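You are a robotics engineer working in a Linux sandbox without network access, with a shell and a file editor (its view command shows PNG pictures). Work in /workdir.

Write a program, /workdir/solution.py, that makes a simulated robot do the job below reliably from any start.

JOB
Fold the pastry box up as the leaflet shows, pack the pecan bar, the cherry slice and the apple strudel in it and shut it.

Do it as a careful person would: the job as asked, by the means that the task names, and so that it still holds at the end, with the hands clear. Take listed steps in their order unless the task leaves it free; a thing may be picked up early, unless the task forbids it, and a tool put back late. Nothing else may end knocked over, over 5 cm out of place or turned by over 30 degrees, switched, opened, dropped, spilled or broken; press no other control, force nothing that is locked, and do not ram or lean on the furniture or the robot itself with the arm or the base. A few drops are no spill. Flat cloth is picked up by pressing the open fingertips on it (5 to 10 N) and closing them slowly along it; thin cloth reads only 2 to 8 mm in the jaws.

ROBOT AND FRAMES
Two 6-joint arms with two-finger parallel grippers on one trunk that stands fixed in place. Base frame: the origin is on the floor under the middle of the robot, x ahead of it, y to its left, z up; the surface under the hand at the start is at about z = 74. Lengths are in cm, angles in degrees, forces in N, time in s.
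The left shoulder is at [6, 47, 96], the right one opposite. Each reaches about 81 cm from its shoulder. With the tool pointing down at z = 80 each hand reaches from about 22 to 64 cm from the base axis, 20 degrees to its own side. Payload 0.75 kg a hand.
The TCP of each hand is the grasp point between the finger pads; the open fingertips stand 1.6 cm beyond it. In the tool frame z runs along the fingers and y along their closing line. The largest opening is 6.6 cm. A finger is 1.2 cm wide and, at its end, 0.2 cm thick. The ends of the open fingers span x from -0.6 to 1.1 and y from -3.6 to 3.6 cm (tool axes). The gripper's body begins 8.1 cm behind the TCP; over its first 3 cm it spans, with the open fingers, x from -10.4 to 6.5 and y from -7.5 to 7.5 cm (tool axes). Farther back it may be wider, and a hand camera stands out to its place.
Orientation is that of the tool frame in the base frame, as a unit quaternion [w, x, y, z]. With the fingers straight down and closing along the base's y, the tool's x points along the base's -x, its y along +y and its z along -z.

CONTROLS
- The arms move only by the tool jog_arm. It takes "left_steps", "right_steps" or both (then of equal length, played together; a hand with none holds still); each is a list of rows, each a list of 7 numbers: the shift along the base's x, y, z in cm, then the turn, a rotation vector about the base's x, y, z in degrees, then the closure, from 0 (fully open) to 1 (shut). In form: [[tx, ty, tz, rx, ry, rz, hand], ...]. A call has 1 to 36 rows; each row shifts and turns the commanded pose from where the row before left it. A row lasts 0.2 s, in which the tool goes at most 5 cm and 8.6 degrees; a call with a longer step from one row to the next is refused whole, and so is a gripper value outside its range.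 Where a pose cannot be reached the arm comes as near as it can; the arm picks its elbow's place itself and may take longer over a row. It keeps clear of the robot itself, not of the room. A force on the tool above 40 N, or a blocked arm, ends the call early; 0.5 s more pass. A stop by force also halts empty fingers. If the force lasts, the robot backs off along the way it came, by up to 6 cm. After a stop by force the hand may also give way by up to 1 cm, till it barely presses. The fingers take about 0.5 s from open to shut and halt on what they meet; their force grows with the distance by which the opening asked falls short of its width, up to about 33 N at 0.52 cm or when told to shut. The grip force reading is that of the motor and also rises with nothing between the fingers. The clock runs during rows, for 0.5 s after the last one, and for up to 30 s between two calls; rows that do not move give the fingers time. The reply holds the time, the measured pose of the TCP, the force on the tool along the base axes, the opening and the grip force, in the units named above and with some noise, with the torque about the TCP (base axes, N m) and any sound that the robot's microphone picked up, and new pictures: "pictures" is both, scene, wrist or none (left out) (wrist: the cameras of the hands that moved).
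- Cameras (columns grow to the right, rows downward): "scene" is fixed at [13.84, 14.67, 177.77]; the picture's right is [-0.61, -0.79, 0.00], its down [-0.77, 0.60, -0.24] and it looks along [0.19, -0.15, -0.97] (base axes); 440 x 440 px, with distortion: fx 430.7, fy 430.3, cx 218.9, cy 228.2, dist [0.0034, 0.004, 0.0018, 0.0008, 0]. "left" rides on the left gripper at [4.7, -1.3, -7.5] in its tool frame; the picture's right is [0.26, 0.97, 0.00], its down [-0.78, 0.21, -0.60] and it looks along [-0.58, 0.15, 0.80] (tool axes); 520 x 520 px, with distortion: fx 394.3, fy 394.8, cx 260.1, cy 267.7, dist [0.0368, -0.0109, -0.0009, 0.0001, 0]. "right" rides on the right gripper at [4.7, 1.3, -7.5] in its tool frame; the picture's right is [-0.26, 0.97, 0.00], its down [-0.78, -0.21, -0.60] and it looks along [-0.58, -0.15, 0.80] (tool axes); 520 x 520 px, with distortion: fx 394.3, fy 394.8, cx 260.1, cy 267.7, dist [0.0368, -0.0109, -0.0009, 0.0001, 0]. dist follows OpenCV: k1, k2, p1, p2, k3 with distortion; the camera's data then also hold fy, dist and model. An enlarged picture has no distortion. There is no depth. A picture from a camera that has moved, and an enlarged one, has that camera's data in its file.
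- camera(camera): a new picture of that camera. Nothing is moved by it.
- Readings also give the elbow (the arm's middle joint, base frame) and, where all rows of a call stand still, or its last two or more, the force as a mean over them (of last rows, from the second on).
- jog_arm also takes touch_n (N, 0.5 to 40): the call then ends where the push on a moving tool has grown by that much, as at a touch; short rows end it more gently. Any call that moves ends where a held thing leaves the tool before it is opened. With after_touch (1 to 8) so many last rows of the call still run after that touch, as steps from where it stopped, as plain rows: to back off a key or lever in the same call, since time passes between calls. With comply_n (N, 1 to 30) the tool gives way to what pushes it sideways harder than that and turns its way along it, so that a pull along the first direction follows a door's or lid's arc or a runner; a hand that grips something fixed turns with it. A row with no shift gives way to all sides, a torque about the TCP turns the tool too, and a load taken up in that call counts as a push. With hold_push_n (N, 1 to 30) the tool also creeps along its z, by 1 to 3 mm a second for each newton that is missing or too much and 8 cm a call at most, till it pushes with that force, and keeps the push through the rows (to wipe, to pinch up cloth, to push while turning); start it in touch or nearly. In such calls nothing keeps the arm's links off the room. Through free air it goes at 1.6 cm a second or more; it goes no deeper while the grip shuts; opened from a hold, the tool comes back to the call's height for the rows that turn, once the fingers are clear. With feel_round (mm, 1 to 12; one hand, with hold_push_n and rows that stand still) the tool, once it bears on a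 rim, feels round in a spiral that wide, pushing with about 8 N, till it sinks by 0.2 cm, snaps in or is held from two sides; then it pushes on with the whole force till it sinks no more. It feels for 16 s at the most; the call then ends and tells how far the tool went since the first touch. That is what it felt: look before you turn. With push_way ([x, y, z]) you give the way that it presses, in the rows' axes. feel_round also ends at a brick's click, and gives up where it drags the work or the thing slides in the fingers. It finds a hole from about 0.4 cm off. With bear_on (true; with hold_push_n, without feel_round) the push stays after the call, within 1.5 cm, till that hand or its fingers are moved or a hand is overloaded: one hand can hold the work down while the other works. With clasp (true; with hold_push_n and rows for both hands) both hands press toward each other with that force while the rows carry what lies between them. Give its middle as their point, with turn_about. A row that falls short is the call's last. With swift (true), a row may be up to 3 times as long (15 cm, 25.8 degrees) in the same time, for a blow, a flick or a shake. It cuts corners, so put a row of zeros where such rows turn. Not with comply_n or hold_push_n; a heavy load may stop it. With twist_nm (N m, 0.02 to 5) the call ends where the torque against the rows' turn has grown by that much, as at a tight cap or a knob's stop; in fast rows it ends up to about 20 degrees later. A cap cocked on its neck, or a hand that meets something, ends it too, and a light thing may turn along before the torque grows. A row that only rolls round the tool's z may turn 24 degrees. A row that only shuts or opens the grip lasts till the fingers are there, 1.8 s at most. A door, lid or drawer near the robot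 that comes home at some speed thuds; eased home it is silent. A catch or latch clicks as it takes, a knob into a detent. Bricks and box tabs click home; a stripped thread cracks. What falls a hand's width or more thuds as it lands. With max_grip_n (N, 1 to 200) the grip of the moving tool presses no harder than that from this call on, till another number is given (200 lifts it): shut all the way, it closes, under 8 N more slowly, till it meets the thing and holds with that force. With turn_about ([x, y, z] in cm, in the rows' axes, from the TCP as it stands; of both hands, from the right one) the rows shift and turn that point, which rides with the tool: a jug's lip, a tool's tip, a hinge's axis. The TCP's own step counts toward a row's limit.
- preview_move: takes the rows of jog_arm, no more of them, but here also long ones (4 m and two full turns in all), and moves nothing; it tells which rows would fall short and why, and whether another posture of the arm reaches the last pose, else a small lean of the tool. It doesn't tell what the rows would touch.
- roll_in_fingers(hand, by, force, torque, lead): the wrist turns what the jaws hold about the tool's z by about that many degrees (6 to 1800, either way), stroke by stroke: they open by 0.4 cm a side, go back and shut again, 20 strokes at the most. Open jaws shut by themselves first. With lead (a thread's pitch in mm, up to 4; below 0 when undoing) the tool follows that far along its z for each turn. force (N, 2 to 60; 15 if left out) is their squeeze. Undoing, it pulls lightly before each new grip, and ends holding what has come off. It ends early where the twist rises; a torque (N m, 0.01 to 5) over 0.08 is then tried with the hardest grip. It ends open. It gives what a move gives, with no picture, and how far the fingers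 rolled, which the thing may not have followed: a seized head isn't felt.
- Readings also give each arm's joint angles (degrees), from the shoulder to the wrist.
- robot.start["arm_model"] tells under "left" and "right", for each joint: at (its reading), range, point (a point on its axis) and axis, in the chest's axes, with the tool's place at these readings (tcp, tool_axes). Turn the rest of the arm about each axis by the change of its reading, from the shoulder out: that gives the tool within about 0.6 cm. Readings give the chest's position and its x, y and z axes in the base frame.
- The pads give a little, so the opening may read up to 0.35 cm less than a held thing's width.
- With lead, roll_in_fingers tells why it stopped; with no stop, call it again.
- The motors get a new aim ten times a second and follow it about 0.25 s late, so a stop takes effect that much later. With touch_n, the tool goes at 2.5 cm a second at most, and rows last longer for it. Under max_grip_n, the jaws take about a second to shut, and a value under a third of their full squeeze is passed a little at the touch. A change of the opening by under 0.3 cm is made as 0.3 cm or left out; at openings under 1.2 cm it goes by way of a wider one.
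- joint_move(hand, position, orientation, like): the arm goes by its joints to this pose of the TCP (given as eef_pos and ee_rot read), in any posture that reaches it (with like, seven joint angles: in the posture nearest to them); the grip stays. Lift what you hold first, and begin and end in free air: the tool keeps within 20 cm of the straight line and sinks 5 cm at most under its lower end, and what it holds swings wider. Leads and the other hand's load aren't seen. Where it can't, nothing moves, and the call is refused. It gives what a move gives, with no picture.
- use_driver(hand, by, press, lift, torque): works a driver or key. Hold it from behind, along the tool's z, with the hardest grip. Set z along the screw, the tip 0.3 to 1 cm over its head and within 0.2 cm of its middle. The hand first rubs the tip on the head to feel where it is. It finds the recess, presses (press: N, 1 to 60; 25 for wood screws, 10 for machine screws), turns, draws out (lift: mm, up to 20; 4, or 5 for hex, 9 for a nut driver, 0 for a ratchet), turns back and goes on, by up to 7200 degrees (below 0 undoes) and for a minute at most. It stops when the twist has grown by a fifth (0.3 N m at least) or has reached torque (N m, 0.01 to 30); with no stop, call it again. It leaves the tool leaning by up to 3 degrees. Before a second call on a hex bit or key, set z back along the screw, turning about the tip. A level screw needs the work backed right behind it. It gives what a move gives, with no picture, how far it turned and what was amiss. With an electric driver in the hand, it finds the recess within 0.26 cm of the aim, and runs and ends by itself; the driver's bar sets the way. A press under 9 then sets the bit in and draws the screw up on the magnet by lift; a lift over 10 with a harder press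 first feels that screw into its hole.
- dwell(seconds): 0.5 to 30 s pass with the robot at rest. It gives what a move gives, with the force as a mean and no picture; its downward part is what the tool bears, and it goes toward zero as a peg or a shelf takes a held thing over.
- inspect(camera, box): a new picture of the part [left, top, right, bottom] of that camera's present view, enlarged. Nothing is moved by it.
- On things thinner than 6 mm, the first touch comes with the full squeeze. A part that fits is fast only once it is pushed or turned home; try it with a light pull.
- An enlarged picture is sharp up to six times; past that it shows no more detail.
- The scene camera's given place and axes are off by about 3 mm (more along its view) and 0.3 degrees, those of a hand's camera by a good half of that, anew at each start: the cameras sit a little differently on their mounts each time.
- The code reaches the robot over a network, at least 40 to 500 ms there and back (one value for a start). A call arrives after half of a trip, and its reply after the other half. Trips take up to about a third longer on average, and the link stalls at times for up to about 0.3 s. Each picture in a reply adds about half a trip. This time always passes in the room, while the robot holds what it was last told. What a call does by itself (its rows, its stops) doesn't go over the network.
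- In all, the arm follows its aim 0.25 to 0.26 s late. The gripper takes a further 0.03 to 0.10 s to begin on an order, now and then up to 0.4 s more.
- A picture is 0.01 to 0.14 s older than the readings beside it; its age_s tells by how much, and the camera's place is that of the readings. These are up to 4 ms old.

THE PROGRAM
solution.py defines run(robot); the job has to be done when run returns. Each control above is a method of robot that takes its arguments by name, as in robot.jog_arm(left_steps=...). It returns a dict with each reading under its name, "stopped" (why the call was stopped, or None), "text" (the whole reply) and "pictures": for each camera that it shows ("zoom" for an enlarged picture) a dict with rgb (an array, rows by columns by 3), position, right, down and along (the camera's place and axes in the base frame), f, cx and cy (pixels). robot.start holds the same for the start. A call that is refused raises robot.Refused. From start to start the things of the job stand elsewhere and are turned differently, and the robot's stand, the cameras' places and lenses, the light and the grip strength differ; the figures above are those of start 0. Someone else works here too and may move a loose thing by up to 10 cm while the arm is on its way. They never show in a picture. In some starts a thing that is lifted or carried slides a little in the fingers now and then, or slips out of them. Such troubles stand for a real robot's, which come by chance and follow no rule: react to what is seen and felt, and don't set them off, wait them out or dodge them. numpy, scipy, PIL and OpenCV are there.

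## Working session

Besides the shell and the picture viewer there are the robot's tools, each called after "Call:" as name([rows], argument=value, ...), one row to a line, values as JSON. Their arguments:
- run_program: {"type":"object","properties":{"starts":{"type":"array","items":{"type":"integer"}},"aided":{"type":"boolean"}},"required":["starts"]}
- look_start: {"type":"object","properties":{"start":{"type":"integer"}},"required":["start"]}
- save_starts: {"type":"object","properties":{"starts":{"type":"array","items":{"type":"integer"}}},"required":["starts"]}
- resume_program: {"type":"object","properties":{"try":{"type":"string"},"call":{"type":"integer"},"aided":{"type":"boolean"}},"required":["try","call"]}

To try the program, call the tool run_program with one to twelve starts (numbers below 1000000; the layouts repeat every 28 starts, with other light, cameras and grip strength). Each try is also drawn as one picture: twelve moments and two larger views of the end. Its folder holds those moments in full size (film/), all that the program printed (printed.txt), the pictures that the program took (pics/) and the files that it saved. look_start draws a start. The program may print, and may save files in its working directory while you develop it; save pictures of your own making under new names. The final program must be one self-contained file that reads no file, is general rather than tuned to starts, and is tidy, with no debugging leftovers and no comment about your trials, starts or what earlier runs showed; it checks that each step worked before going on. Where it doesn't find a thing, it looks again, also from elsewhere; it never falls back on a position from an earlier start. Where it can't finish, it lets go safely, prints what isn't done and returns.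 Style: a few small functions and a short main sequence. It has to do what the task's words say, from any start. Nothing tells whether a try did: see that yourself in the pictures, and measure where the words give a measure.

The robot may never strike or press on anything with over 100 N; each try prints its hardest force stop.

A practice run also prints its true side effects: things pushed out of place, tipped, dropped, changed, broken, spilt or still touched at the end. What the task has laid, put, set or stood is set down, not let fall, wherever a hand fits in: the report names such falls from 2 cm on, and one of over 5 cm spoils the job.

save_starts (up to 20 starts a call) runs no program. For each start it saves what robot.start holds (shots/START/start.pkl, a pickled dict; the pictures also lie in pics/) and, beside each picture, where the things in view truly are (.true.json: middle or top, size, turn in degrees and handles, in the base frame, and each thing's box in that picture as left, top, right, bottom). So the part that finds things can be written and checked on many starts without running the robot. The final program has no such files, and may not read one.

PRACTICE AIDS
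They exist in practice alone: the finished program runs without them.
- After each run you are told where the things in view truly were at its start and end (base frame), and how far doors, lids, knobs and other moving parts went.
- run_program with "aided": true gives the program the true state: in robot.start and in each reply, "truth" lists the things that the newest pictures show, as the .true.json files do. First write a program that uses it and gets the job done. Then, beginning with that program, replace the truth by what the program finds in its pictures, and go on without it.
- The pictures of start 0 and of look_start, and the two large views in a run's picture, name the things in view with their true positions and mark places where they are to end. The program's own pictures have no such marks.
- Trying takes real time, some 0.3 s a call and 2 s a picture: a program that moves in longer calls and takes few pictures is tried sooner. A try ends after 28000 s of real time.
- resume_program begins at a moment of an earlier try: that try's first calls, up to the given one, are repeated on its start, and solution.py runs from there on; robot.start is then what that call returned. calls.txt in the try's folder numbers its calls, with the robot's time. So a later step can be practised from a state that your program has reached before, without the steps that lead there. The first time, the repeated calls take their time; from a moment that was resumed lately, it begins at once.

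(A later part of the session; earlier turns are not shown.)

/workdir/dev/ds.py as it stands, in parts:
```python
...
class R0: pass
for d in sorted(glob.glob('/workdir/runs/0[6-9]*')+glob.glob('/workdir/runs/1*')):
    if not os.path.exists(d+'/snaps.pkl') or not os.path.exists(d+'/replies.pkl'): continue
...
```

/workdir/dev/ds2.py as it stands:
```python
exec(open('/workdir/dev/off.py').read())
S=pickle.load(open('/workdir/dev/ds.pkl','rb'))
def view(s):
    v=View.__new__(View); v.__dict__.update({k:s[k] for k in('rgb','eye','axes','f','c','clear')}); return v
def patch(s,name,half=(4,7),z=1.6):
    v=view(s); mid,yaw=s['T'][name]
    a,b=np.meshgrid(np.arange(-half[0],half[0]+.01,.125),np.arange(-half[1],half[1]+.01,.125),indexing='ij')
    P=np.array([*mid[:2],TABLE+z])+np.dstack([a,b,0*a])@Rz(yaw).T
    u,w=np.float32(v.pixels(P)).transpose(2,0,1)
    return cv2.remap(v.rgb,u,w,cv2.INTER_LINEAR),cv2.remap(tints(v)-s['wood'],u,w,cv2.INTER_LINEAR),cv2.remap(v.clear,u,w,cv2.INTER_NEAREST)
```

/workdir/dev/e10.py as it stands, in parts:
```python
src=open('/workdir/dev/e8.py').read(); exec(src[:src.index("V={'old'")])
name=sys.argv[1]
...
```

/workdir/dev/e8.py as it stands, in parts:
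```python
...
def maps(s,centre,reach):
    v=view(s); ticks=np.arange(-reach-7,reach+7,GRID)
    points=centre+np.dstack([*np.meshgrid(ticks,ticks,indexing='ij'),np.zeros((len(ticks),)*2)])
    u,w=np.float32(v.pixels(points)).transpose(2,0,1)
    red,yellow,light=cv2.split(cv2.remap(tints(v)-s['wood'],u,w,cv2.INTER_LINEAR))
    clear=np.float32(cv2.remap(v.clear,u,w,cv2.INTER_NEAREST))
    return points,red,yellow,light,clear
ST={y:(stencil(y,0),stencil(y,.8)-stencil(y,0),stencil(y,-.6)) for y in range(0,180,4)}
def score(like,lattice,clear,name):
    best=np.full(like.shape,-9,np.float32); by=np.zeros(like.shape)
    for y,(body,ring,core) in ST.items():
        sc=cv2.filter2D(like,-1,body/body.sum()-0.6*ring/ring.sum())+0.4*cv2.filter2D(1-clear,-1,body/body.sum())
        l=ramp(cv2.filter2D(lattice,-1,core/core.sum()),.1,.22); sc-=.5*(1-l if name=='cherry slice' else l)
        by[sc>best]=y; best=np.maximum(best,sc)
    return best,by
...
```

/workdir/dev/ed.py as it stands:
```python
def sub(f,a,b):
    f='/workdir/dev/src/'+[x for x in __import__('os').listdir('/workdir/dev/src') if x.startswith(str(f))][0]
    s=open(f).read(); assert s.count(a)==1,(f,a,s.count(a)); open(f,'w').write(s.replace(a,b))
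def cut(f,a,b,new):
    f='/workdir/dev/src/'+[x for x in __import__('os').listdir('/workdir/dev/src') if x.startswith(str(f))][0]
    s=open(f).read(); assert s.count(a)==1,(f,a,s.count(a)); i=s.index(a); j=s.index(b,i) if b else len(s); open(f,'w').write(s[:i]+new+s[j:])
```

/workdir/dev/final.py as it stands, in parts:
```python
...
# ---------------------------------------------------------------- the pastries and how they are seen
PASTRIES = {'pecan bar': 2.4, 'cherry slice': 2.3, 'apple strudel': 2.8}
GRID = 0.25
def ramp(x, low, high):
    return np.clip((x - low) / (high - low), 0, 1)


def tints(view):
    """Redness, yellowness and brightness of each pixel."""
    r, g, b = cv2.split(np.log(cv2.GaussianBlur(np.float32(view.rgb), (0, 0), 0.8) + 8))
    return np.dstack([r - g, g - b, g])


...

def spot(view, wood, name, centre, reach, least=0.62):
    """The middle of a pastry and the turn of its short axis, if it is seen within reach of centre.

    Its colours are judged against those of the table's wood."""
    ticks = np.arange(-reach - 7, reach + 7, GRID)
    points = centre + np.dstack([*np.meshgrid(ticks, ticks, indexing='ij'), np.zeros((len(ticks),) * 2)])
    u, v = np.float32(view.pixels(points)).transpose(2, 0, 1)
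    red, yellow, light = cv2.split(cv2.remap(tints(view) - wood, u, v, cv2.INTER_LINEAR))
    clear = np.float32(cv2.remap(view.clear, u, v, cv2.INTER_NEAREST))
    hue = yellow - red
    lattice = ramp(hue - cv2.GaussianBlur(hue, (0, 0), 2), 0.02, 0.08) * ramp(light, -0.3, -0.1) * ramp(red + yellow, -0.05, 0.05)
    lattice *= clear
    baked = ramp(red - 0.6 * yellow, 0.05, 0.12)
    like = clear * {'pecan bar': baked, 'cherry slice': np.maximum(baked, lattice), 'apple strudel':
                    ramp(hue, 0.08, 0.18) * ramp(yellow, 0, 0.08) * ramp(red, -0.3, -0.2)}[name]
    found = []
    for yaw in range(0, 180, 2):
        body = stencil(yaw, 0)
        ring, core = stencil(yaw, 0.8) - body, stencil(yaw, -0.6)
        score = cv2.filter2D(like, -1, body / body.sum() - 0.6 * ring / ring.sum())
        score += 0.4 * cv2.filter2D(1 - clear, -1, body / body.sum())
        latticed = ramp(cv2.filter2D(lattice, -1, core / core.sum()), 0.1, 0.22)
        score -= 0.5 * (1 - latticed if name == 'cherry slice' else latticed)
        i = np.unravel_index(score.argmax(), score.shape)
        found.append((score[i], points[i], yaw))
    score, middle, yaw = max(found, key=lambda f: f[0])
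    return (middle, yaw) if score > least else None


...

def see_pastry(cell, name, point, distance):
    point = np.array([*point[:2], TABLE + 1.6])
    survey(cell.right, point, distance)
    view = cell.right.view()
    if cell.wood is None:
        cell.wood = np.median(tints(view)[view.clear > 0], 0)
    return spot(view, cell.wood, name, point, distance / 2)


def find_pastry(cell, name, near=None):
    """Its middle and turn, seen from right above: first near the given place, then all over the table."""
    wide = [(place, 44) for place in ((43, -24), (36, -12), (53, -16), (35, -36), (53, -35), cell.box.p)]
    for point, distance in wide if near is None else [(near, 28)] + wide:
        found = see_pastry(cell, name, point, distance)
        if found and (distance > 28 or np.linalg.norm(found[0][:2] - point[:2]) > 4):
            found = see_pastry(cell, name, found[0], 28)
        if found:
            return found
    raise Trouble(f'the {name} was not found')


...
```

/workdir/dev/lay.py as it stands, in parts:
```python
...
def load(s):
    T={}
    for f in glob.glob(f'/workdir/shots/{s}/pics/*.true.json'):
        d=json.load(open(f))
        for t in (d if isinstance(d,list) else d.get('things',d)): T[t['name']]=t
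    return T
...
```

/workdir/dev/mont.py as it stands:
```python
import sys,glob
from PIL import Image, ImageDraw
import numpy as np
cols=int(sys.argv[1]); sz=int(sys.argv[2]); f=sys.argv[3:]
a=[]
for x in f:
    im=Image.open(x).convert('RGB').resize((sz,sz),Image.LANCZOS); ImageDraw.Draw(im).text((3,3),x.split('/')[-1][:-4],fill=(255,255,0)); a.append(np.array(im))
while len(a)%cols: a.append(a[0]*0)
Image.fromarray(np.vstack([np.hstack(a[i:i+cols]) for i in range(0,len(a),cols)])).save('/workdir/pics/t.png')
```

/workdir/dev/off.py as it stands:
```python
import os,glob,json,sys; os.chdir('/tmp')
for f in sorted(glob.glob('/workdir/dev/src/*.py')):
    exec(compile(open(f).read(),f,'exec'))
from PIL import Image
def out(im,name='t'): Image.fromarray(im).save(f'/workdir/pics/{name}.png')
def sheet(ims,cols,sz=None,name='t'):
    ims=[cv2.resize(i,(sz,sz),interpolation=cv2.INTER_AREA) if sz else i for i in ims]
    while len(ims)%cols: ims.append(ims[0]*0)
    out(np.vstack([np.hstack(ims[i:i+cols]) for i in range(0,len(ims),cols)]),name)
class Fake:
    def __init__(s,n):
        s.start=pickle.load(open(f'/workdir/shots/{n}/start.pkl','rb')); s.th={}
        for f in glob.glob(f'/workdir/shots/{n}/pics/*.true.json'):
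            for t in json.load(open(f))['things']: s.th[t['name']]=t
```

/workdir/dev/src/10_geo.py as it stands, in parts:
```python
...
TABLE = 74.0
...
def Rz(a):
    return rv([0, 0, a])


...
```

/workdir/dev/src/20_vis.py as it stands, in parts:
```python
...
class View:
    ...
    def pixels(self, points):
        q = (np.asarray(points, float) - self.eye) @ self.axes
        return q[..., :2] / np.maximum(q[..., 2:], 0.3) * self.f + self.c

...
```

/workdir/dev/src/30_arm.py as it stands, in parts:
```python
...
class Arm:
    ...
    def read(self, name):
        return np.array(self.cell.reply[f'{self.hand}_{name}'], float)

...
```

View /workdir/pics/t.png

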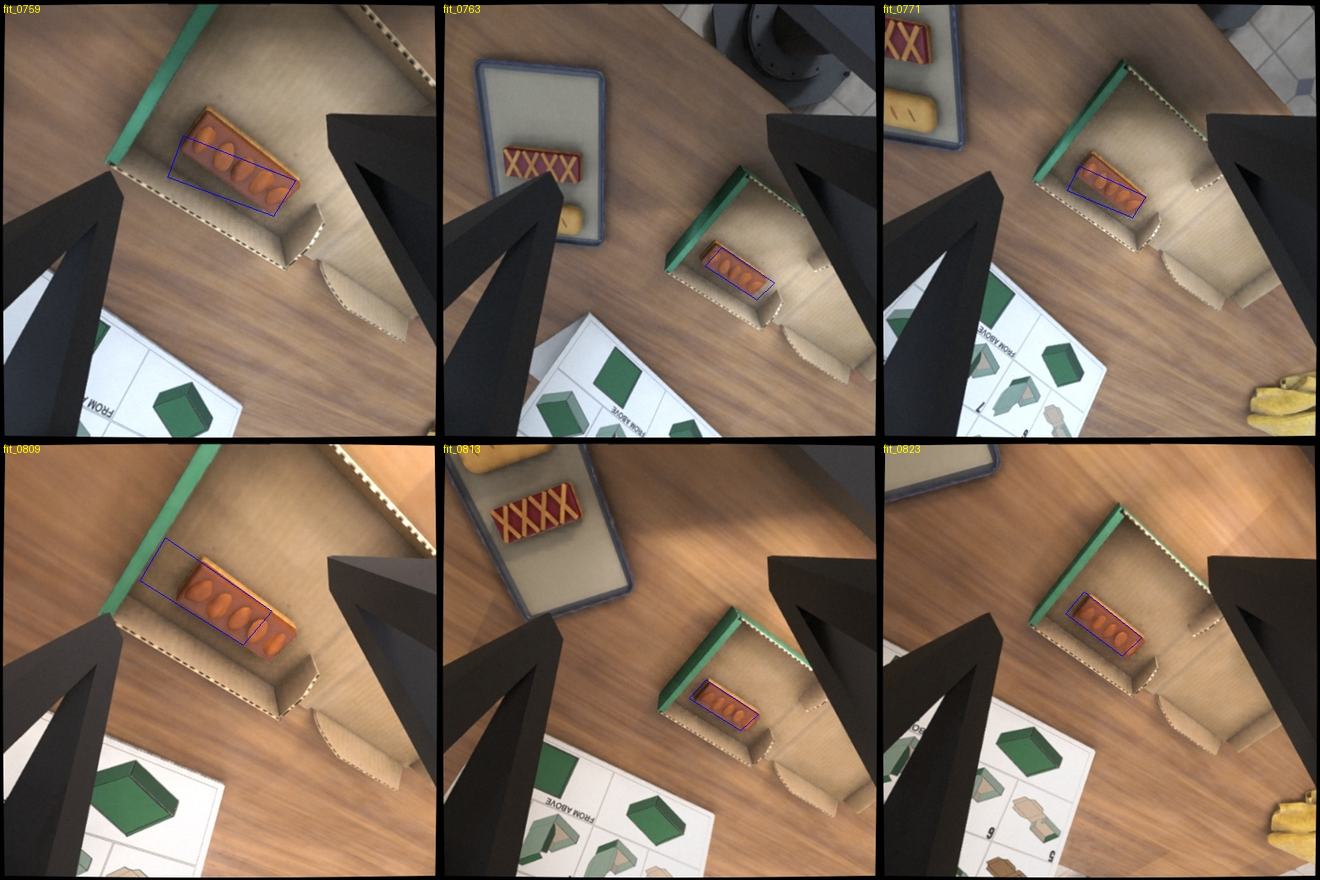

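```bash
cd /workdir/dev; sed -i "s#glob.glob('/workdir/runs/0\[6-9\]\*')#glob.glob('/workdir/runs/09*')#" ds.py; python3 ds.py | tail -c 100; cat > e11.py <<'E'
exec(open('/workdir/dev/ds2.py').read())
def grid(s,name):
    v=view(s); mid,yaw=s['T'][name]
    a,b=np.meshgrid(np.arange(-5,5.01,GRID),np.arange(-8,8.01,GRID),indexing='ij')
    P=np.array([*mid[:2],TABLE+1.6])+np.dstack([a,b,0*a])@Rz(yaw).T
    u,w=np.float32(v.pixels(P)).transpose(2,0,1)
    red,yellow,light=cv2.split(cv2.remap(tints(v)-s['wood'],u,w,cv2.INTER_LINEAR))
    return red,yellow,light,np.float32(cv2.remap(v.clear,u,w,cv2.INTER_NEAREST)),(np.abs(a)<1.35)&(np.abs(b)<4.4),cv2.remap(v.rgb,u,w,cv2.INTER_LINEAR)
G=[]
for s in S:
    for name in ('pecan bar','cherry slice'):
        if name in s['fresh']:
            g=grid(s,name)
            if g[3][g[4]].mean()>.97: G.append((name,s['run'],s['call'],s['T'][name][0][1]>-8,g))
pickle.dump(G,open('/workdir/dev/e11.pkl','wb')); print(len(G))
E
python3 e11.py; cat > e12.py <<'E'
exec(open('/workdir/dev/off.py').read())
G=pickle.load(open('/workdir/dev/e11.pkl','rb'))
hp=lambda a,s=2:a-cv2.GaussianBlur(a,(0,0),s)
V={'old':lambda r,y,l:ramp(hp(y-r),.02,.08)*ramp(l,-.3,-.1)*ramp(r+y,-.05,.05),
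   'hue>':lambda r,y,l:ramp(hp(y-r),.02,.08)*ramp(l,-.3,-.1)*ramp(r+y,-.05,.05)*ramp(y-r,-.15,-.05),
   'hp5':lambda r,y,l:ramp(hp(y-r),.05,.11)*ramp(l,-.3,-.1)*ramp(r+y,-.05,.05),
   'both':lambda r,y,l:ramp(hp(y-r),.02,.08)*ramp(hp(l),.03,.1)*ramp(r+y,-.05,.05),
   'both2':lambda r,y,l:ramp(hp(y-r),.03,.09)*ramp(hp(l),.03,.1)*ramp(r+y,-.05,.05)*ramp(l,-.4,-.2),
   'prod':lambda r,y,l:ramp(hp(y-r),.02,.08)*ramp(hp(l),.03,.1)*ramp(r+y,-.05,.05)*ramp(-hp(r),0,.03),
   'redhp':lambda r,y,l:ramp(-hp(r),.01,.05)*ramp(hp(y),0,.04)*ramp(r+y,-.05,.05)*ramp(l,-.4,-.2),
   }
for k,f in V.items():
    o=[]
    for name in ('pecan bar','cherry slice'):
        for inbox in (0,1):
            v=[f(*g[4][:3])[g[4][4]].mean() for g in G if g[0]==name and g[3]==inbox]
            o.append(f"{name[0]}{inbox} {len(v)} {np.percentile(v,[50,95,100] if name[0]=='p' else [0,5,50])}")
    print(k.ljust(6),' | '.join(o))
E
python3 e12.py
```

```text
096_start45 26; 096_start46 13; 096_start49 13; 096_start50 15; 096_start51 32; 096_start52 14; 480
551
old    p0 156 [0.   0.02 0.04] | p1 119 [0.05 0.19 0.23] | c0 217 [0.31 0.33 0.44] | c1 59 [0.24 0.32 0.44]
hue>   p0 156 [0.   0.01 0.01] | p1 119 [0.03 0.18 0.21] | c0 217 [0.28 0.31 0.43] | c1 59 [0.24 0.32 0.43]
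hp5    p0 156 [0.   0.   0.01] | p1 119 [0.01 0.08 0.11] | c0 217 [0.28 0.31 0.43] | c1 59 [0.11 0.31 0.43]
both   p0 156 [0.01 0.03 0.04] | p1 119 [0.03 0.11 0.13] | c0 217 [0.29 0.3  0.41] | c1 59 [0.18 0.32 0.4 ]
both2  p0 156 [0.   0.01 0.02] | p1 119 [0.02 0.09 0.11] | c0 217 [0.27 0.3  0.41] | c1 59 [0.14 0.31 0.4 ]
prod   p0 156 [0.   0.   0.01] | p1 119 [0.   0.01 0.04] | c0 217 [0.24 0.28 0.39] | c1 59 [0.17 0.31 0.4 ]
redhp  p0 156 [0. 0. 0.] | p1 119 [0.   0.   0.01] | c0 217 [0.15 0.22 0.37] | c1 59 [0.07 0.2  0.41]
```

```bash
cd /workdir/dev; cat > e13.py <<'E'
src=open('/workdir/dev/e8.py').read(); exec(src[:src.index("def score")])
hp=lambda a,s=2:a-cv2.GaussianBlur(a,(0,0),s)
V={'old':(lambda r,y,l:ramp(hp(y-r),.02,.08)*ramp(l,-.3,-.1)*ramp(r+y,-.05,.05),(.1,.22)),
   'prod':(lambda r,y,l:ramp(hp(y-r),.02,.08)*ramp(hp(l),.03,.1)*ramp(r+y,-.05,.05)*ramp(-hp(r),0,.03),(.06,.17)),
   'simple':(lambda r,y,l:ramp(hp(l),.03,.1)*ramp(r+y,-.05,.05)*ramp(-hp(r),0,.04)*ramp(hp(y),-.02,.02),(.06,.17))}
ST={y:ST[y] for y in ST}
part=int(sys.argv[1]); R=[]
for i,s in list(enumerate(S))[part::2]:
    if s['run'][:3]=='092' and i%3: continue
    d=s['axes'][:,2]; centre=s['eye']+d*(TABLE+1.6-s['eye'][2])/d[2]; dist=np.linalg.norm(centre-s['eye'])
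    points,red,yellow,light,clear=maps(s,centre,min(20,dist/2+1))
    baked=ramp(red-.6*yellow,.05,.12); hue=yellow-red
    sc={}
    K={y:np.float32(b/b.sum()-.6*r/r.sum()) for y,(b,r,c) in ST.items()}
    hid={y:.4*cv2.filter2D(1-clear,-1,b/b.sum()) for y,(b,r,c) in ST.items()}
    base={'pecan bar':{y:cv2.filter2D(np.float32(baked*clear),-1,K[y])+hid[y] for y in ST},
          'apple strudel':{y:cv2.filter2D(np.float32(clear*ramp(hue,.08,.18)*ramp(yellow,0,.08)*ramp(red,-.3,-.2)),-1,K[y])+hid[y] for y in ST}}
    for k,(f,lim) in V.items():
        L=np.float32(f(red,yellow,light)*clear); Lc={y:ramp(cv2.filter2D(L,-1,c/c.sum()),*lim) for y,(b,r,c) in ST.items()}
        for name in PASTRIES:
            if name not in s['T']: continue
            if name=='cherry slice': M=np.array([cv2.filter2D(np.float32(np.maximum(baked*clear,L)),-1,K[y])+hid[y]-.5*(1-Lc[y]) for y in ST])
            else: M=np.array([base[name][y]-.5*Lc[y] for y in ST])
            b,by=M.max(0),M.argmax(0)*4
            mid,yaw=s['T'][name]; rel=(points-[*mid[:2],TABLE+1.6])@Rz(yaw)
            near=(np.abs(rel[...,0])<1.2)&(np.abs(rel[...,1])<1.8); far=(np.abs(rel[...,0])>3)|(np.abs(rel[...,1])>8)
            body=(np.abs(rel[...,0])<1.9)&(np.abs(rel[...,1])<5)
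            vis=clear[body].sum()/(15.2*40) if name in s['fresh'] else 0
            t=np.where(near,b,-9); j=np.unravel_index(t.argmax(),t.shape); fl=np.where(far,b,-9); jf=np.unravel_index(fl.argmax(),t.shape)
            R.append(dict(i=i,k=k,name=name,vis=vis,asked=s['name']==name,inbox=mid[1]>-8,down=d[2],t=float(t[j]),f=float(fl[jf]),err=(*rel[j][:2],(by[j]-yaw+90)%180-90),at=points[jf]))
pickle.dump(R,open(f'/workdir/dev/e13_{part}.pkl','wb'))
E
cat > e14.py <<'E'
import pickle,numpy as np
np.set_printoptions(precision=2,suppress=True)
R=sum((pickle.load(open(f'/workdir/dev/e13_{p}.pkl','rb')) for p in (0,1)),[])
for name in ('pecan bar','cherry slice','apple strudel'):
    for k in dict.fromkeys(r['k'] for r in R):
        A=[r for r in R if r['k']==k and r['name']==name]; g=[r for r in A if r['vis']>.85]
        print(name[:5],k.ljust(6),'tray',np.percentile([r['t'] for r in g if not r['inbox']],[0,5,50]),'box',np.percentile([r['t'] for r in g if r['inbox'] and r['asked']],[0,5,50]),'false',np.percentile([r['f'] for r in A],[90,99,100]),'err',np.array([r['err'] for r in g]).std(0))
E
export OMP_NUM_THREADS=1; time (timeout 560 python3 e13.py 0 & timeout 560 python3 e13.py 1; wait); python3 e14.py
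```

```text
pecan old    tray [0.83 0.86 0.91] box [0.45 0.46 0.88] false [0.46 0.51 0.54] err [0.37 0.53 3.91]
pecan prod   tray [0.83 0.86 0.91] box [0.79 0.89 0.91] false [0.46 0.51 0.54] err [0.33 0.52 1.22]
pecan simple tray [0.83 0.86 0.91] box [0.79 0.89 0.91] false [0.46 0.51 0.54] err [0.33 0.52 1.22]
cherr old    tray [0.66 0.81 0.9 ] box [0.76 0.8  0.84] false [0.57 0.86 0.87] err [0.31 0.42 1.48]
cherr prod   tray [0.68 0.74 0.84] box [0.75 0.77 0.83] false [0.5  0.61 0.63] err [0.3  0.39 1.45]
cherr simple tray [0.66 0.72 0.83] box [0.74 0.75 0.83] false [0.5  0.6  0.63] err [0.29 0.39 1.38]
apple old    tray [0.73 0.75 0.85] box [0.68 0.68 0.73] false [0.49 0.53 0.66] err [0.36 0.39 2.16]
apple prod   tray [0.73 0.75 0.85] box [0.68 0.68 0.73] false [0.49 0.53 0.66] err [0.36 0.39 2.16]
apple simple tray [0.73 0.75 0.85] box [0.68 0.68 0.72] false [0.49 0.53 0.66] err [0.36 0.39 2.19]
real	2m12.755s
user	4m21.067s
sys	0m0.957s
```

```bash
cd /workdir/dev; python3 - <<'E'
from ed import *
sub(25,"""    hue = yellow - red
    lattice = ramp(hue - cv2.GaussianBlur(hue, (0, 0), 2), 0.02, 0.08) * ramp(light, -0.3, -0.1) * ramp(red + yellow, -0.05, 0.05)
    lattice *= clear
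    baked = ramp(red - 0.6 * yellow, 0.05, 0.12)
    like = clear * {'pecan bar': baked, 'cherry slice': np.maximum(baked, lattice), 'apple strudel':
                    ramp(hue, 0.08, 0.18) * ramp(yellow, 0, 0.08) * ramp(red, -0.3, -0.2)}[name]
""","""    lattice = clear * ramp(relief(light), 0.03, 0.1) * ramp(-relief(red), 0, 0.04) \\
        * ramp(relief(yellow), -0.02, 0.02) * ramp(red + yellow, -0.05, 0.05)
    glaze = ramp(red - 0.6 * yellow, 0.05, 0.12)
    dough = ramp(yellow - red, 0.08, 0.18) * ramp(yellow, 0, 0.08) * ramp(red, -0.3, -0.2)
    like = clear * {'pecan bar': glaze, 'cherry slice': np.maximum(glaze, lattice), 'apple strudel': dough}[name]
""")
sub(25,"core / core.sum()), 0.1, 0.22)","core / core.sum()), 0.06, 0.17)")
sub(25,"def tints(view):","def relief(image):\n    return image - cv2.GaussianBlur(image, (0, 0), 2)\n\n\ndef tints(view):")
sub(25,"reach, least=0.62):","reach, least):")
sub(40,"def see_pastry(cell, name, point, distance):","def see_pastry(cell, name, point, distance, least):")
sub(40,"return spot(view, cell.wood, name, point, distance / 2)","return spot(view, cell.wood, name, point, distance / 2, least)")
sub(40,"""    for point, distance in wide if near is None else [(near, 28)] + wide:
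        found = see_pastry(cell, name, point, distance)
        if found and (distance > 28 or np.linalg.norm(found[0][:2] - point[:2]) > 4):
            found = see_pastry(cell, name, found[0], 28)
        if found:
            return found
""","""    for least in (0.62, 0.52):
        for point, distance in wide if near is None else [(near, 28)] + wide:
            found = see_pastry(cell, name, point, distance, least)
            if found and (distance > 28 or np.linalg.norm(found[0][:2] - point[:2]) > 4):
                found = see_pastry(cell, name, found[0], 28, least)
            if found:
                return found
""")
E
L=/workdir/runs/096_start50/log.txt; grep -E '====' $L | cut -c1-210; awk '/==== pack_pastries/,/==== TROUBLE/' $L | cut -c1-150 | tail -42
```

```text
==== get_bearings call 18 t=31.6  @46.6,20.1,27
==== TROUBLE 270 the left panel does not stay up Traceback (most recent call last):|  File "solution.py", line 1613, in attempt|    return step(cell)|  File "solution.py", line 1516, in fold_sides|    crease(ce
==== fold_sides call 470 t=759.5 left=75.2 right=75.8 @35.9,15.8,-10
==== fold_all_ears call 645 t=1088.1 inner=21.0 left=73.4 LFE=93.0 LBE=92.9 right=75.4 RFE=93.3 RBE=92.9 @39.9,14.6,-11
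==== lifted call 658 t=1117.4 front=40.5 inner=23.8 left=73.4 LFE=93.0 LBE=92.9 right=75.4 RFE=93.2 RBE=92.9 @40.4,15.0,-9
==== placed call 674 t=1149.2 front=39.7 inner=23.7 left=76.2 LFE=92.9 LBE=92.8 right=75.4 RFE=93.2 RBE=92.8 @39.2,9.9,0
==== clicked call 722 t=1239.2 front=89.6 top=80.5 inner=100.0 left=88.7 LFE=89.6 LBE=92.8 right=88.7 RFE=89.6 RBE=92.8 @39.5,9.6,1
==== fold_front call 746 t=1285.1 front=89.3 top=87.9 inner=91.2 left=89.1 LFE=89.6 LBE=92.8 right=89.1 RFE=89.6 RBE=92.8 @39.4,9.5,0
==== crease_lid call 1022 t=1718.6 front=89.3 top=87.7 inner=91.3 flap=91.5 left=89.0 LFE=89.6 LBE=92.6 LW=91.3 right=89.0 RFE=89.6 RBE=92.6 RW=67.8 @41.7,2.7,0
==== pack_pastries call 1124 t=1904.6 front=89.3 top=87.7 inner=91.3 flap=91.4 left=89.0 LFE=89.6 LBE=92.6 LW=91.3 right=89.0 RFE=89.6 RBE=92.5 RW=67.8 @42.1,-2.0,-7
==== raised call 1149 t=1967.4 front=89.3 top=87.7 inner=91.3 back=15.6 lid=8.6 flap=91.4 left=89.1 LFE=89.6 LBE=92.6 LW=86.8 right=89.1 RFE=89.6 RBE=92.5 RW=67.7 @42.1,-2.0,-7
==== TROUBLE 1153 the left hand cannot reach x|    shut_lid(cell)|    ~~~~~~~~^^^^^^|  File "solution.py", line 1472, in shut_lid|    arm.follow(poses[-3:], step=0.5, turn=3, load=-3 * Y)|    ~~~~~~~~~~^^^^^^^^
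==== TROUBLE 1189 the left hand cannot reach x|    shut_lid(cell)|    ~~~~~~~~^^^^^^|  File "solution.py", line 1472, in shut_lid|    arm.follow(poses[-3:], step=0.5, turn=3, load=-3 * Y)|    ~~~~~~~~~~^^^^^^^^
==== TROUBLE 1223 the left hand cannot reach x|    shut_lid(cell)|    ~~~~~~~~^^^^^^|  File "solution.py", line 1472, in shut_lid|    arm.follow(poses[-3:], step=0.5, turn=3, load=-3 * Y)|    ~~~~~~~~~~^^^^^^^^
==== GAVE UP the left hand cannot reach
==== end call 1234 t 2195.2 front=89.3 top=87.6 inner=91.5 back=39.0 flap=91.2 left=89.1 LFE=89.6 LBE=92.5 LW=86.8 right=89.1 RFE=89.6 RBE=92.5 RW=67.6 @42.1,-1.9,-7
==== pack_pastries call 1124 t=1904.6 front=89.3 top=87.7 inner=91.3 flap=91.4 left=89.0 LFE=89.6 LBE=92.6 LW=91.3 right=89.0 RFE=89.6 RBE=92.5 RW=67.
1125r -8.4,-33.4,26.8 e-0.1,-0.0,0.4 F7,4,1 w6.60/0   
1126l -6.2,13.5,26.7 e-0.1,0.1,0.1 F-9,9,-5 w6.60/0   
1127   look92 q=0.63 287 [80, 77, 70, 79] step [-0.  -0.1  0.1  0.1 -0.1  0. ] err [-0.3 -0.   0.2] top=90±1(88) flap=94±0(91) RW=65±1(68)
1128l -16.6,34.3,26.2 e-0.2,0.0,-0.2 F6,-3,3 w6.60/0   
1129r -5.1,-8.2,26.6 e-0.1,-0.2,0.5 F-7,-12,-4 w6.60/0   
1130   look93 q=0.56 214 [113, 111, 112, 112] step [0.1 0.  0.  0.  0.1 0. ] err [-0.3  0.1  0.2] top=90±1(88) flap=94±0(91) RW=65±1(68)
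1131r 0.2,-8.4,13.5 e0.2,0.1,0.5 F7,6,-5 w6.60/0   
1132r 0.2,-8.4,13.5 e0.2,0.1,0.5 F7,6,-4 w0.17/0   
1133r 0.0,-8.3,6.7 e0.0,0.2,0.7 F2,2,3 w0.17/0   
1134r 0.0,-8.4,6.0 e0.0,0.1,0.0 F2,1,3 w0.17/0   
1135r 0.1,-8.5,4.9 e0.0,0.0,-0.1 F-1,-1,5 w0.17/0   
1136r 0.1,-8.5,4.7 e0.1,-0.0,-0.3 F1,2,16 w0.00/0   
1137l -5.0,23.0,27.3 e-0.2,0.1,-0.0 F-9,6,-4 w6.60/0   
1138   look94 q=0.56 192 [192, 191, 192, 192] step [-0.1 -0.1 -0.   0.  -0.   0. ] err [-0.2  0.1  0.2] top=90±1(88) flap=94±0(91) RW=65±1(68)
1139l -7.8,22.5,10.0 e0.4,0.1,2.4 F8,-1,-4 w6.60/0   
1140l -8.1,22.6,7.8 e-0.0,0.2,0.2 F4,-0,-0 w6.60/0   
1141l -8.1,22.6,7.7 e-0.1,0.2,0.1 F0,0,-1 w3.65/0   
1142l -8.1,22.7,1.8 e-0.0,0.2,0.0 F-6,2,4 w3.65/0   
1143l -7.9,22.5,1.6 e0.2,0.0,-0.2 F-6,1,4 w3.65/0   
1144l -8.1,22.3,1.8 e-0.1,-0.1,-0.0 F6,-2,-7 w3.65/0   
1145l -8.2,22.3,1.9 e-0.2,-0.1,0.1 F7,-2,1 w0.25/9  LW=84.5 
1146l -8.2,9.6,13.6 e-0.0,0.4,-0.1 F-10,13,0 w0.25/9  lid=8.6 LW=86.8 
1147l -8.1,9.5,13.6 e0.0,0.3,-0.1 F-3,6,-0 w4.05/0  back=15.6 
1148l -8.1,9.5,13.6 e0.0,0.3,-0.1 F-4,5,0 w4.05/0   
1149l -8.1,9.5,17.3 e0.0,0.3,-0.4 F1,-2,-5 w4.05/0   
==== raised call 1149 t=1967.4 front=89.3 top=87.7 inner=91.3 back=15.6 lid=8.6 flap=91.4 left=89.1 LFE=89.6 LBE=92.6 LW=86.8 right=89.1 RFE=89.6 RBE=
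1150l 6.8,36.5,17.8 e-0.3,0.3,-0.3 F13,3,-3 w4.05/0   
1151l 6.8,36.5,17.8 e-0.3,0.3,-0.3 F12,3,-2 w6.60/0   
1152l 7.2,14.0,12.8 e0.1,6.7,4.2 F-8,4,0 w6.60/0  lid=6.4 
1153l 7.8,8.5,8.7 e0.7,1.0,0.3 F-11,7,2 w6.60/0  back=90.6 lid=9.8 
==== TROUBLE 1153 the left hand cannot reach x|    shut_lid(cell)|    ~~~~~~~~^^^^^^|  File "solution.py", line 1472, in shut_lid|    arm.follow(poses
```

```bash
cd /workdir/dev; L=/workdir/runs/096_start50/log.txt; awk '/==== crease_lid/,/==== pack_pastries/' $L | grep -E '@|spot|look|stop|left the' | cut -c1-150; echo; awk '/==== get_bearings/,/==== TROUBLE/' $L | grep -E 'look|expect' | sed -E 's/\[[-0-9, ]*\] step \[[^]]*\]//' | cut -c1-110 | paste -sd' ' | sed 's/   expect/\nexp/g; s/  */ /g'
```

```text
==== crease_lid call 1022 t=1718.6 front=89.3 top=87.7 inner=91.3 flap=91.5 left=89.0 LFE=89.6 LBE=92.6 LW=91.3 right=89.0 RFE=89.6 RBE=92.6 RW=67.8 @
1025   look84 q=0.58 224 [205, 224, 205, 224] step [ 0.1  0.1 -0.  -0.2 -0.   0. ] err [-0.2  0.   0.4] top=90±1(88) flap=94±0(92) RW=65±1(68)
   spot pecan bar 0.82 [ 38.5 -19.5] 164 err [-0.3  0.1] 0 z75.6 tilt0
   spot pecan bar 0.9 [ 38.5  -19.25] 164 err [-0.3  0.4] 0 z75.6 tilt0
   spot pecan bar 0.89 [ 38.5 -20. ] 164 err [-0.3 -0.4] 0 z75.6 tilt0
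1039r 3.2,-1.9,8.5 e-0.5,-2.2,0.6 F-9,-11,1 w3.70/3   @41.8,4.5,2 
   look FAILED 0.32 [2, 4, 2, 8]
1042r -2.5,-19.9,7.9 e0.8,2.2,-0.2 F10,8,-6 w3.70/3   @42.0,-2.0,-7 
   spot pecan bar 0.9 [ 38.63 -19.45] 164 err [-0.2  0.1] 0 z75.6 tilt0
   look FAILED 0.14 [12, 16, 17, 17]
1056   look87 q=0.50 233 [9, 209, 221, 225] step [ 0.1  0.   0.7  0.1 -0.2  0. ] err [-0.3  0.   0.1] top=90±1(88) flap=94±0(91) RW=65±1(68)
1058   look88 q=0.59 265 [265, 265, 265, 265] step [0.2 0.  0.  0.  0.  0. ] err [-0.3  0.1  0.1] top=90±1(88) flap=94±0(91) RW=65±1(68)
   spot pecan bar 0.92 [ 38.63 -19.7 ] 164 err [-0.2 -0.1] 0 z75.6 tilt0
1067   look89 q=0.59 58 [58, 58, 58, 58] step [-0.  0.  0. -0. -0.  0.] err [-0.3  0.1  0.2] top=90±1(88) flap=94±0(91) RW=65±1(68)
   spot pecan bar 0.79 [45.83 -1.99] 174 err [-0.1  0.3] 1 z75.5 tilt0
   spot cherry slice 0.88 [ 45.75 -21.25] 164 err [-0.2  0.2] 0 z75.5 tilt0
   spot cherry slice 0.88 [ 45.75 -21.75] 164 err [-0.2 -0.2] 0 z75.5 tilt0
1087   look90 q=0.62 84 [84, 84, 84, 84] step [ 0. -0.  0. -0. -0.  0.] err [-0.3  0.1  0.2] top=90±1(88) flap=94±0(91) RW=65±1(68)
   spot cherry slice 0.84 [42.14 -0.99] 172 err [-0.2  0.3] -1 z75.4 tilt0
   spot apple strudel 0.82 [ 53.   -23.25] 162 err [-0.1  0.2] 0 z75.8 tilt0
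   spot apple strudel 0.89 [ 53.   -23.25] 162 err [-0.1  0.2] 0 z75.8 tilt0
   spot apple strudel 0.89 [ 52.75 -23.75] 162 err [-0.4 -0.2] 0 z75.8 tilt0
1111   look91 q=0.61 79 [79, 79, 79, 79] step [ 0.  -0.   0.1  0.1  0.1  0. ] err [-0.3  0.1  0.2] top=90±1(88) flap=94±0(91) RW=65±1(68)
   spot apple strudel 0.73 [37.76 -0.53] 174 err [-0.1  0.2] 1 z75.7 tilt0
==== pack_pastries call 1124 t=1904.6 front=89.3 top=87.7 inner=91.3 flap=91.4 left=89.0 LFE=89.6 LBE=92.6 LW=91.3 right=89.0 RFE=89.6 RBE=92.5 RW=67.

 20 look4 q=0.79 139 err [-0.3 -0.2 0.3] 
exp left 10 41 look5 q=0.78 229 err [-0.3 -0.1 0.5] left=10±7(10) 43 look6 q=0.81 143 err [-0.3 -0.2 0.4] left=10±2(10) 
exp left 31 67 look7 q=0.75 228 err [-0.3 -0.2 -0.3] left=-14±2(28) 69 look8 q=0.49 82 err [-0.3 -0.1 -0.2] left=-14±2(28) 
exp left 0 86 look9 q=0.74 202 err [-0.3 -0.1 -0.1] left=-15±2(28) 88 look10 q=0.49 81 err [-0.3 -0.1 -0.1] left=-15±2(28) 
exp left 0 107 look11 q=0.75 204 err [-0.3 -0.1 -0.4] left=-14±2(28) 109 look12 q=0.49 81 err [-0.3 -0.1 -0.3] left=-14±2(28) 
exp left 0 128 look13 q=0.73 198 err [-0.2 -0.1 -0.2] left=-14±2(28) 130 look14 q=0.50 83 err [-0.2 -0.1 -0.2] left=-15±2(28) 
exp left 0 148 look15 q=0.74 199 err [-0.3 -0.1 -0.4] left=-15±2(28) 150 look16 q=0.50 83 err [-0.3 -0.1 -0.3] left=-15±2(28) 
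exp left 0 169 look17 q=0.74 201 err [-0.2 -0.2 -0.3] left=-16±2(28) 171 look18 q=0.51 84 err [-0.2 -0.1 -0.3] left=-16±2(28) 
exp left 0 188 look19 q=0.74 204 err [-0.3 -0.1 -0.4] left=-15±2(28) 190 look20 q=0.51 85 err [-0.3 -0.1 -0.2] left=-15±2(28) 
exp left 0 208 look21 q=0.75 202 err [-0.3 -0. -0.3] left=-16±2(28) 210 look22 q=0.50 83 err [-0.3 -0.1 -0.3] left=-15±2(28) 
exp left 0 230 look23 q=0.74 201 err [-0.3 -0. -0.3] left=-16±2(28) 232 look24 q=0.51 84 err [-0.3 -0. -0.3] left=-16±2(28) 
exp left 0 251 look25 q=0.75 202 err [-0.3 -0.1 -0.4] left=-16±2(28) 253 look26 q=0.50 83 err [-0.2 -0.1 -0.3] left=-16±2(28) 
exp left 0 270 look27 q=0.74 198 err [-0.3 -0.1 -0.3] left=-16±2(28)
```

```bash
cd /workdir/dev; D=/workdir/runs/096_start50; grep -E '^ *10(3[0-9]|4[0-6])[lr] ' $D/log.txt | cut -c1-120; python3 - <<'E'
exec(open('/workdir/dev/off.py').read())
D='/workdir/runs/096_start50'
R=pickle.load(open(D+'/replies.pkl','rb'))
for k in (1037,1038,1039,1041,1042):
    r=R[k]; Rm=Rotation.from_quat(np.roll(r['right_ee_rot'],-1)).as_matrix()
    print(k,r['right_eef_pos'],'z',Rm[:,2],'x',Rm[:,0],r['right_joint angles'],[ (t['centre'],t['tilt'],t['yaw']) for t in r['truth'] if t['name']=='pecan bar'])
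E
python3 mont.py 3 440 $D/fit_0043.jpg $D/fit_0067.jpg $D/fit_0069.jpg $D/fit_1034.jpg $D/fit_1040.jpg $D/fit_1048.jpg 2>&1 | tail -1; ls $D/fit_10[345]*
```

```text
1030r -1.9,-17.1,9.3 e-0.3,-0.1,-0.1 F-9,-11,-0 w6.58/0   
1031r -1.9,-17.0,9.1 e-0.2,-0.1,-0.0 F-3,-2,3 w6.58/0   
1033r -3.5,-22.4,4.7 e-0.3,-0.2,-0.4 F9,9,-5 w6.08/0   
1034r -3.4,-22.5,4.9 e-0.2,-0.2,-0.2 F-0,-0,-6 w6.08/0   
1035r -3.2,-22.3,5.0 e-0.0,-0.1,-0.1 F-0,1,-6 w6.08/0   
1036r -3.1,-22.0,1.8 e0.1,0.2,0.3 F-2,-2,3 w6.08/0   
1037r -3.0,-22.1,1.7 e0.2,0.1,0.1 F-4,-3,2 w3.70/3   
1038r -3.2,-22.2,7.9 e-0.0,-0.0,-0.2 F1,1,-6 w3.70/3   
1039r 3.2,-1.9,8.5 e-0.5,-2.2,0.6 F-9,-11,1 w3.70/3   @41.8,4.5,2 
1040r 4.1,0.5,8.6 e0.2,-0.0,0.7 F-8,-8,1 w3.70/3   
1042r -2.5,-19.9,7.9 e0.8,2.2,-0.2 F10,8,-6 w3.70/3   @42.0,-2.0,-7 
1043r -3.1,-22.2,8.0 e0.1,0.0,-0.1 F9,9,-5 w3.70/3   
1044r -3.0,-22.1,3.7 e0.1,0.1,0.2 F2,1,1 w3.70/4   
1045r -3.1,-22.1,1.8 e0.1,0.1,0.2 F-1,0,2 w3.70/3   
1046r -3.1,-22.1,1.7 e0.1,0.1,0.1 F-0,-0,3 w4.40/0   
1037 [38.68, -18.89, 77.39] z [-0.13 -0.43 -0.9 ] x [ 0.27  0.85 -0.45] [46.0, 47.1, 0.0, 76.9, -11.6, 80.2, 157.8] [([38.8, -19.6, 75.6], 0, -16.0)]
1038 [38.5, -19.05, 83.61] z [-0.14 -0.43 -0.89] x [ 0.27  0.85 -0.45] [45.9, 40.6, 0.0, 76.1, -11.3, 87.9, 156.2] [([38.6, -19.7, 81.8], 1, -16.0)]
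1039 [45.03, 0.69, 84.6] z [-0.02  0.41 -0.91] x [-0.35 -0.86 -0.38] [45.0, 50.3, 0.0, 54.7, 20.6, 60.0, -33.1] [([44.9, 1.0, 82.4], 9, 162.0)]
1041 [45.76, 2.89, 84.75] z [ 0.01  0.49 -0.87] x [-0.01 -0.87 -0.49] [45.4, 52.0, 0.0, 52.6, 24.1, 55.6, -54.0] [([45.8, 3.4, 82.6], 2, 180.0)]
1042 [39.32, -16.82, 83.64] z [-0.14 -0.35 -0.93] x [-0.08  0.94 -0.34] [45.7, 41.8, 0.0, 72.3, -8.1, 86.5, 134.5] [([39.3, -17.4, 81.8], 10, 3.0)]
FileNotFoundError: [Errno 2] No such file or directory: '/workdir/runs/096_start50/fit_1034.jpg'
/workdir/runs/096_start50/fit_1032.jpg
/workdir/runs/096_start50/fit_1041.jpg
/workdir/runs/096_start50/fit_1052.jpg
/workdir/runs/096_start50/fit_1054.jpg
/workdir/runs/096_start50/fit_1056.jpg
/workdir/runs/096_start50/fit_1058.jpg
```

```bash
cd /workdir/dev; L=/workdir/runs/096_start49/log.txt; grep -E '==== (crease_lid|pack)' $L | cut -c1-220; awk '/==== raised/,/==== TROUBLE/' $L | cut -c1-130 | head -30; D=/workdir/runs/096_start50; python3 mont.py 3 440 $D/fit_0043.jpg $D/fit_0067.jpg $D/fit_0069.jpg; grep -E 'look[78] ' $D/log.txt | cut -c1-150
```

```text
==== crease_lid call 822 t=1458.2 front=89.3 top=86.9 inner=92.2 flap=93.5 left=89.0 LFE=89.6 LBE=93.0 LW=84.8 right=89.0 RFE=89.6 RBE=93.8 RW=66.2 @41.8,2.2,0
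==== pack_pastries call 902 t=1593.4 front=89.4 top=86.9 inner=92.2 flap=93.4 left=89.0 LFE=89.6 LBE=92.9 LW=84.8 right=89.0 RFE=89.6 RBE=93.8 RW=66.1 @42.2,2.2,1
==== raised call 928 t=1659.3 front=89.4 top=86.8 inner=92.3 back=17.2 lid=6.7 flap=93.4 left=89.1 LFE=89.6 LBE=92.9 LW=84.9 right
929l 6.0,35.2,17.7 e-0.9,-1.1,-0.3 F11,3,-3 w3.94/0   
930l 6.9,36.7,17.8 e-0.2,0.4,-0.3 F10,3,-4 w3.94/0   
931l 6.9,36.7,17.8 e-0.2,0.4,-0.2 F9,2,-3 w6.56/0   
932l 7.5,14.3,12.6 e0.4,7.0,4.0 F-8,3,2 w6.56/0  lid=5.4 
933l 8.3,9.0,8.3 e1.1,1.4,-0.2 F-8,7,3 w6.56/0  back=90.7 lid=9.7 
934l 7.1,7.0,8.6 e1.4,1.1,-0.2 F-2,4,2 w5.24/0  lid=10.8 RW=83.7 
935l 7.1,6.1,8.1 e1.4,1.4,-0.2 F-13,11,4 w5.27/2  lid=22.9 RBE=94.1 RW=83.2 
936l 7.1,6.1,8.0 e1.3,1.3,-0.3 F-10,10,5 w5.24/1  lid=24.7 
937l 7.1,6.0,8.0 e1.3,1.2,-0.3 F-7,10,5 w5.24/1  lid=25.2 
938l 7.0,5.7,7.8 e1.3,1.0,-0.5 F9,2,4 w5.24/1  lid=29.6 RW=83.8 
939l 7.1,5.4,7.4 e1.3,1.3,-0.5 F-10,10,3 w5.27/2  lid=37.4 RW=80.8 
940l 7.5,5.0,7.1 e1.6,1.7,-0.3 F4,5,7 w5.10/4  front=90.5 back=91.1 lid=42.5 LFE=90.6 RFE=90.8 RBE=101.9 RW=75.2 
941l 7.5,5.0,7.1 e1.6,1.7,-0.4 F9,4,10 w5.10/3  RBE=107.5 RW=74.7 
942l 7.6,4.9,7.1 e1.7,1.7,-0.4 F10,4,13 w5.10/4  RBE=111.3 RW=74.3 
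943l 7.6,5.0,7.1 e1.7,1.7,-0.4 F13,4,14 w5.10/4  RBE=112.1 
944l 7.6,5.0,7.1 e1.7,1.7,-0.4 F9,6,16 w5.07/3   
==== TROUBLE 944 the lid is stuck Traceback (most recent call last):|  File "solution.py", line 1613, in attempt|    return step(c
 67   look7 q=0.75 228 [29, 224, 224, 228] step [-0.  -0.   0.3  1.3  0.6 -0. ] err [-0.3 -0.2 -0.3] left=-14±2(28)
 69   look8 q=0.49 82 [82, 80, 81, 81] step [ 0.   0.1  0.3 -0.1  0.1  0. ] err [-0.3 -0.1 -0.2] left=-14±2(28)
```

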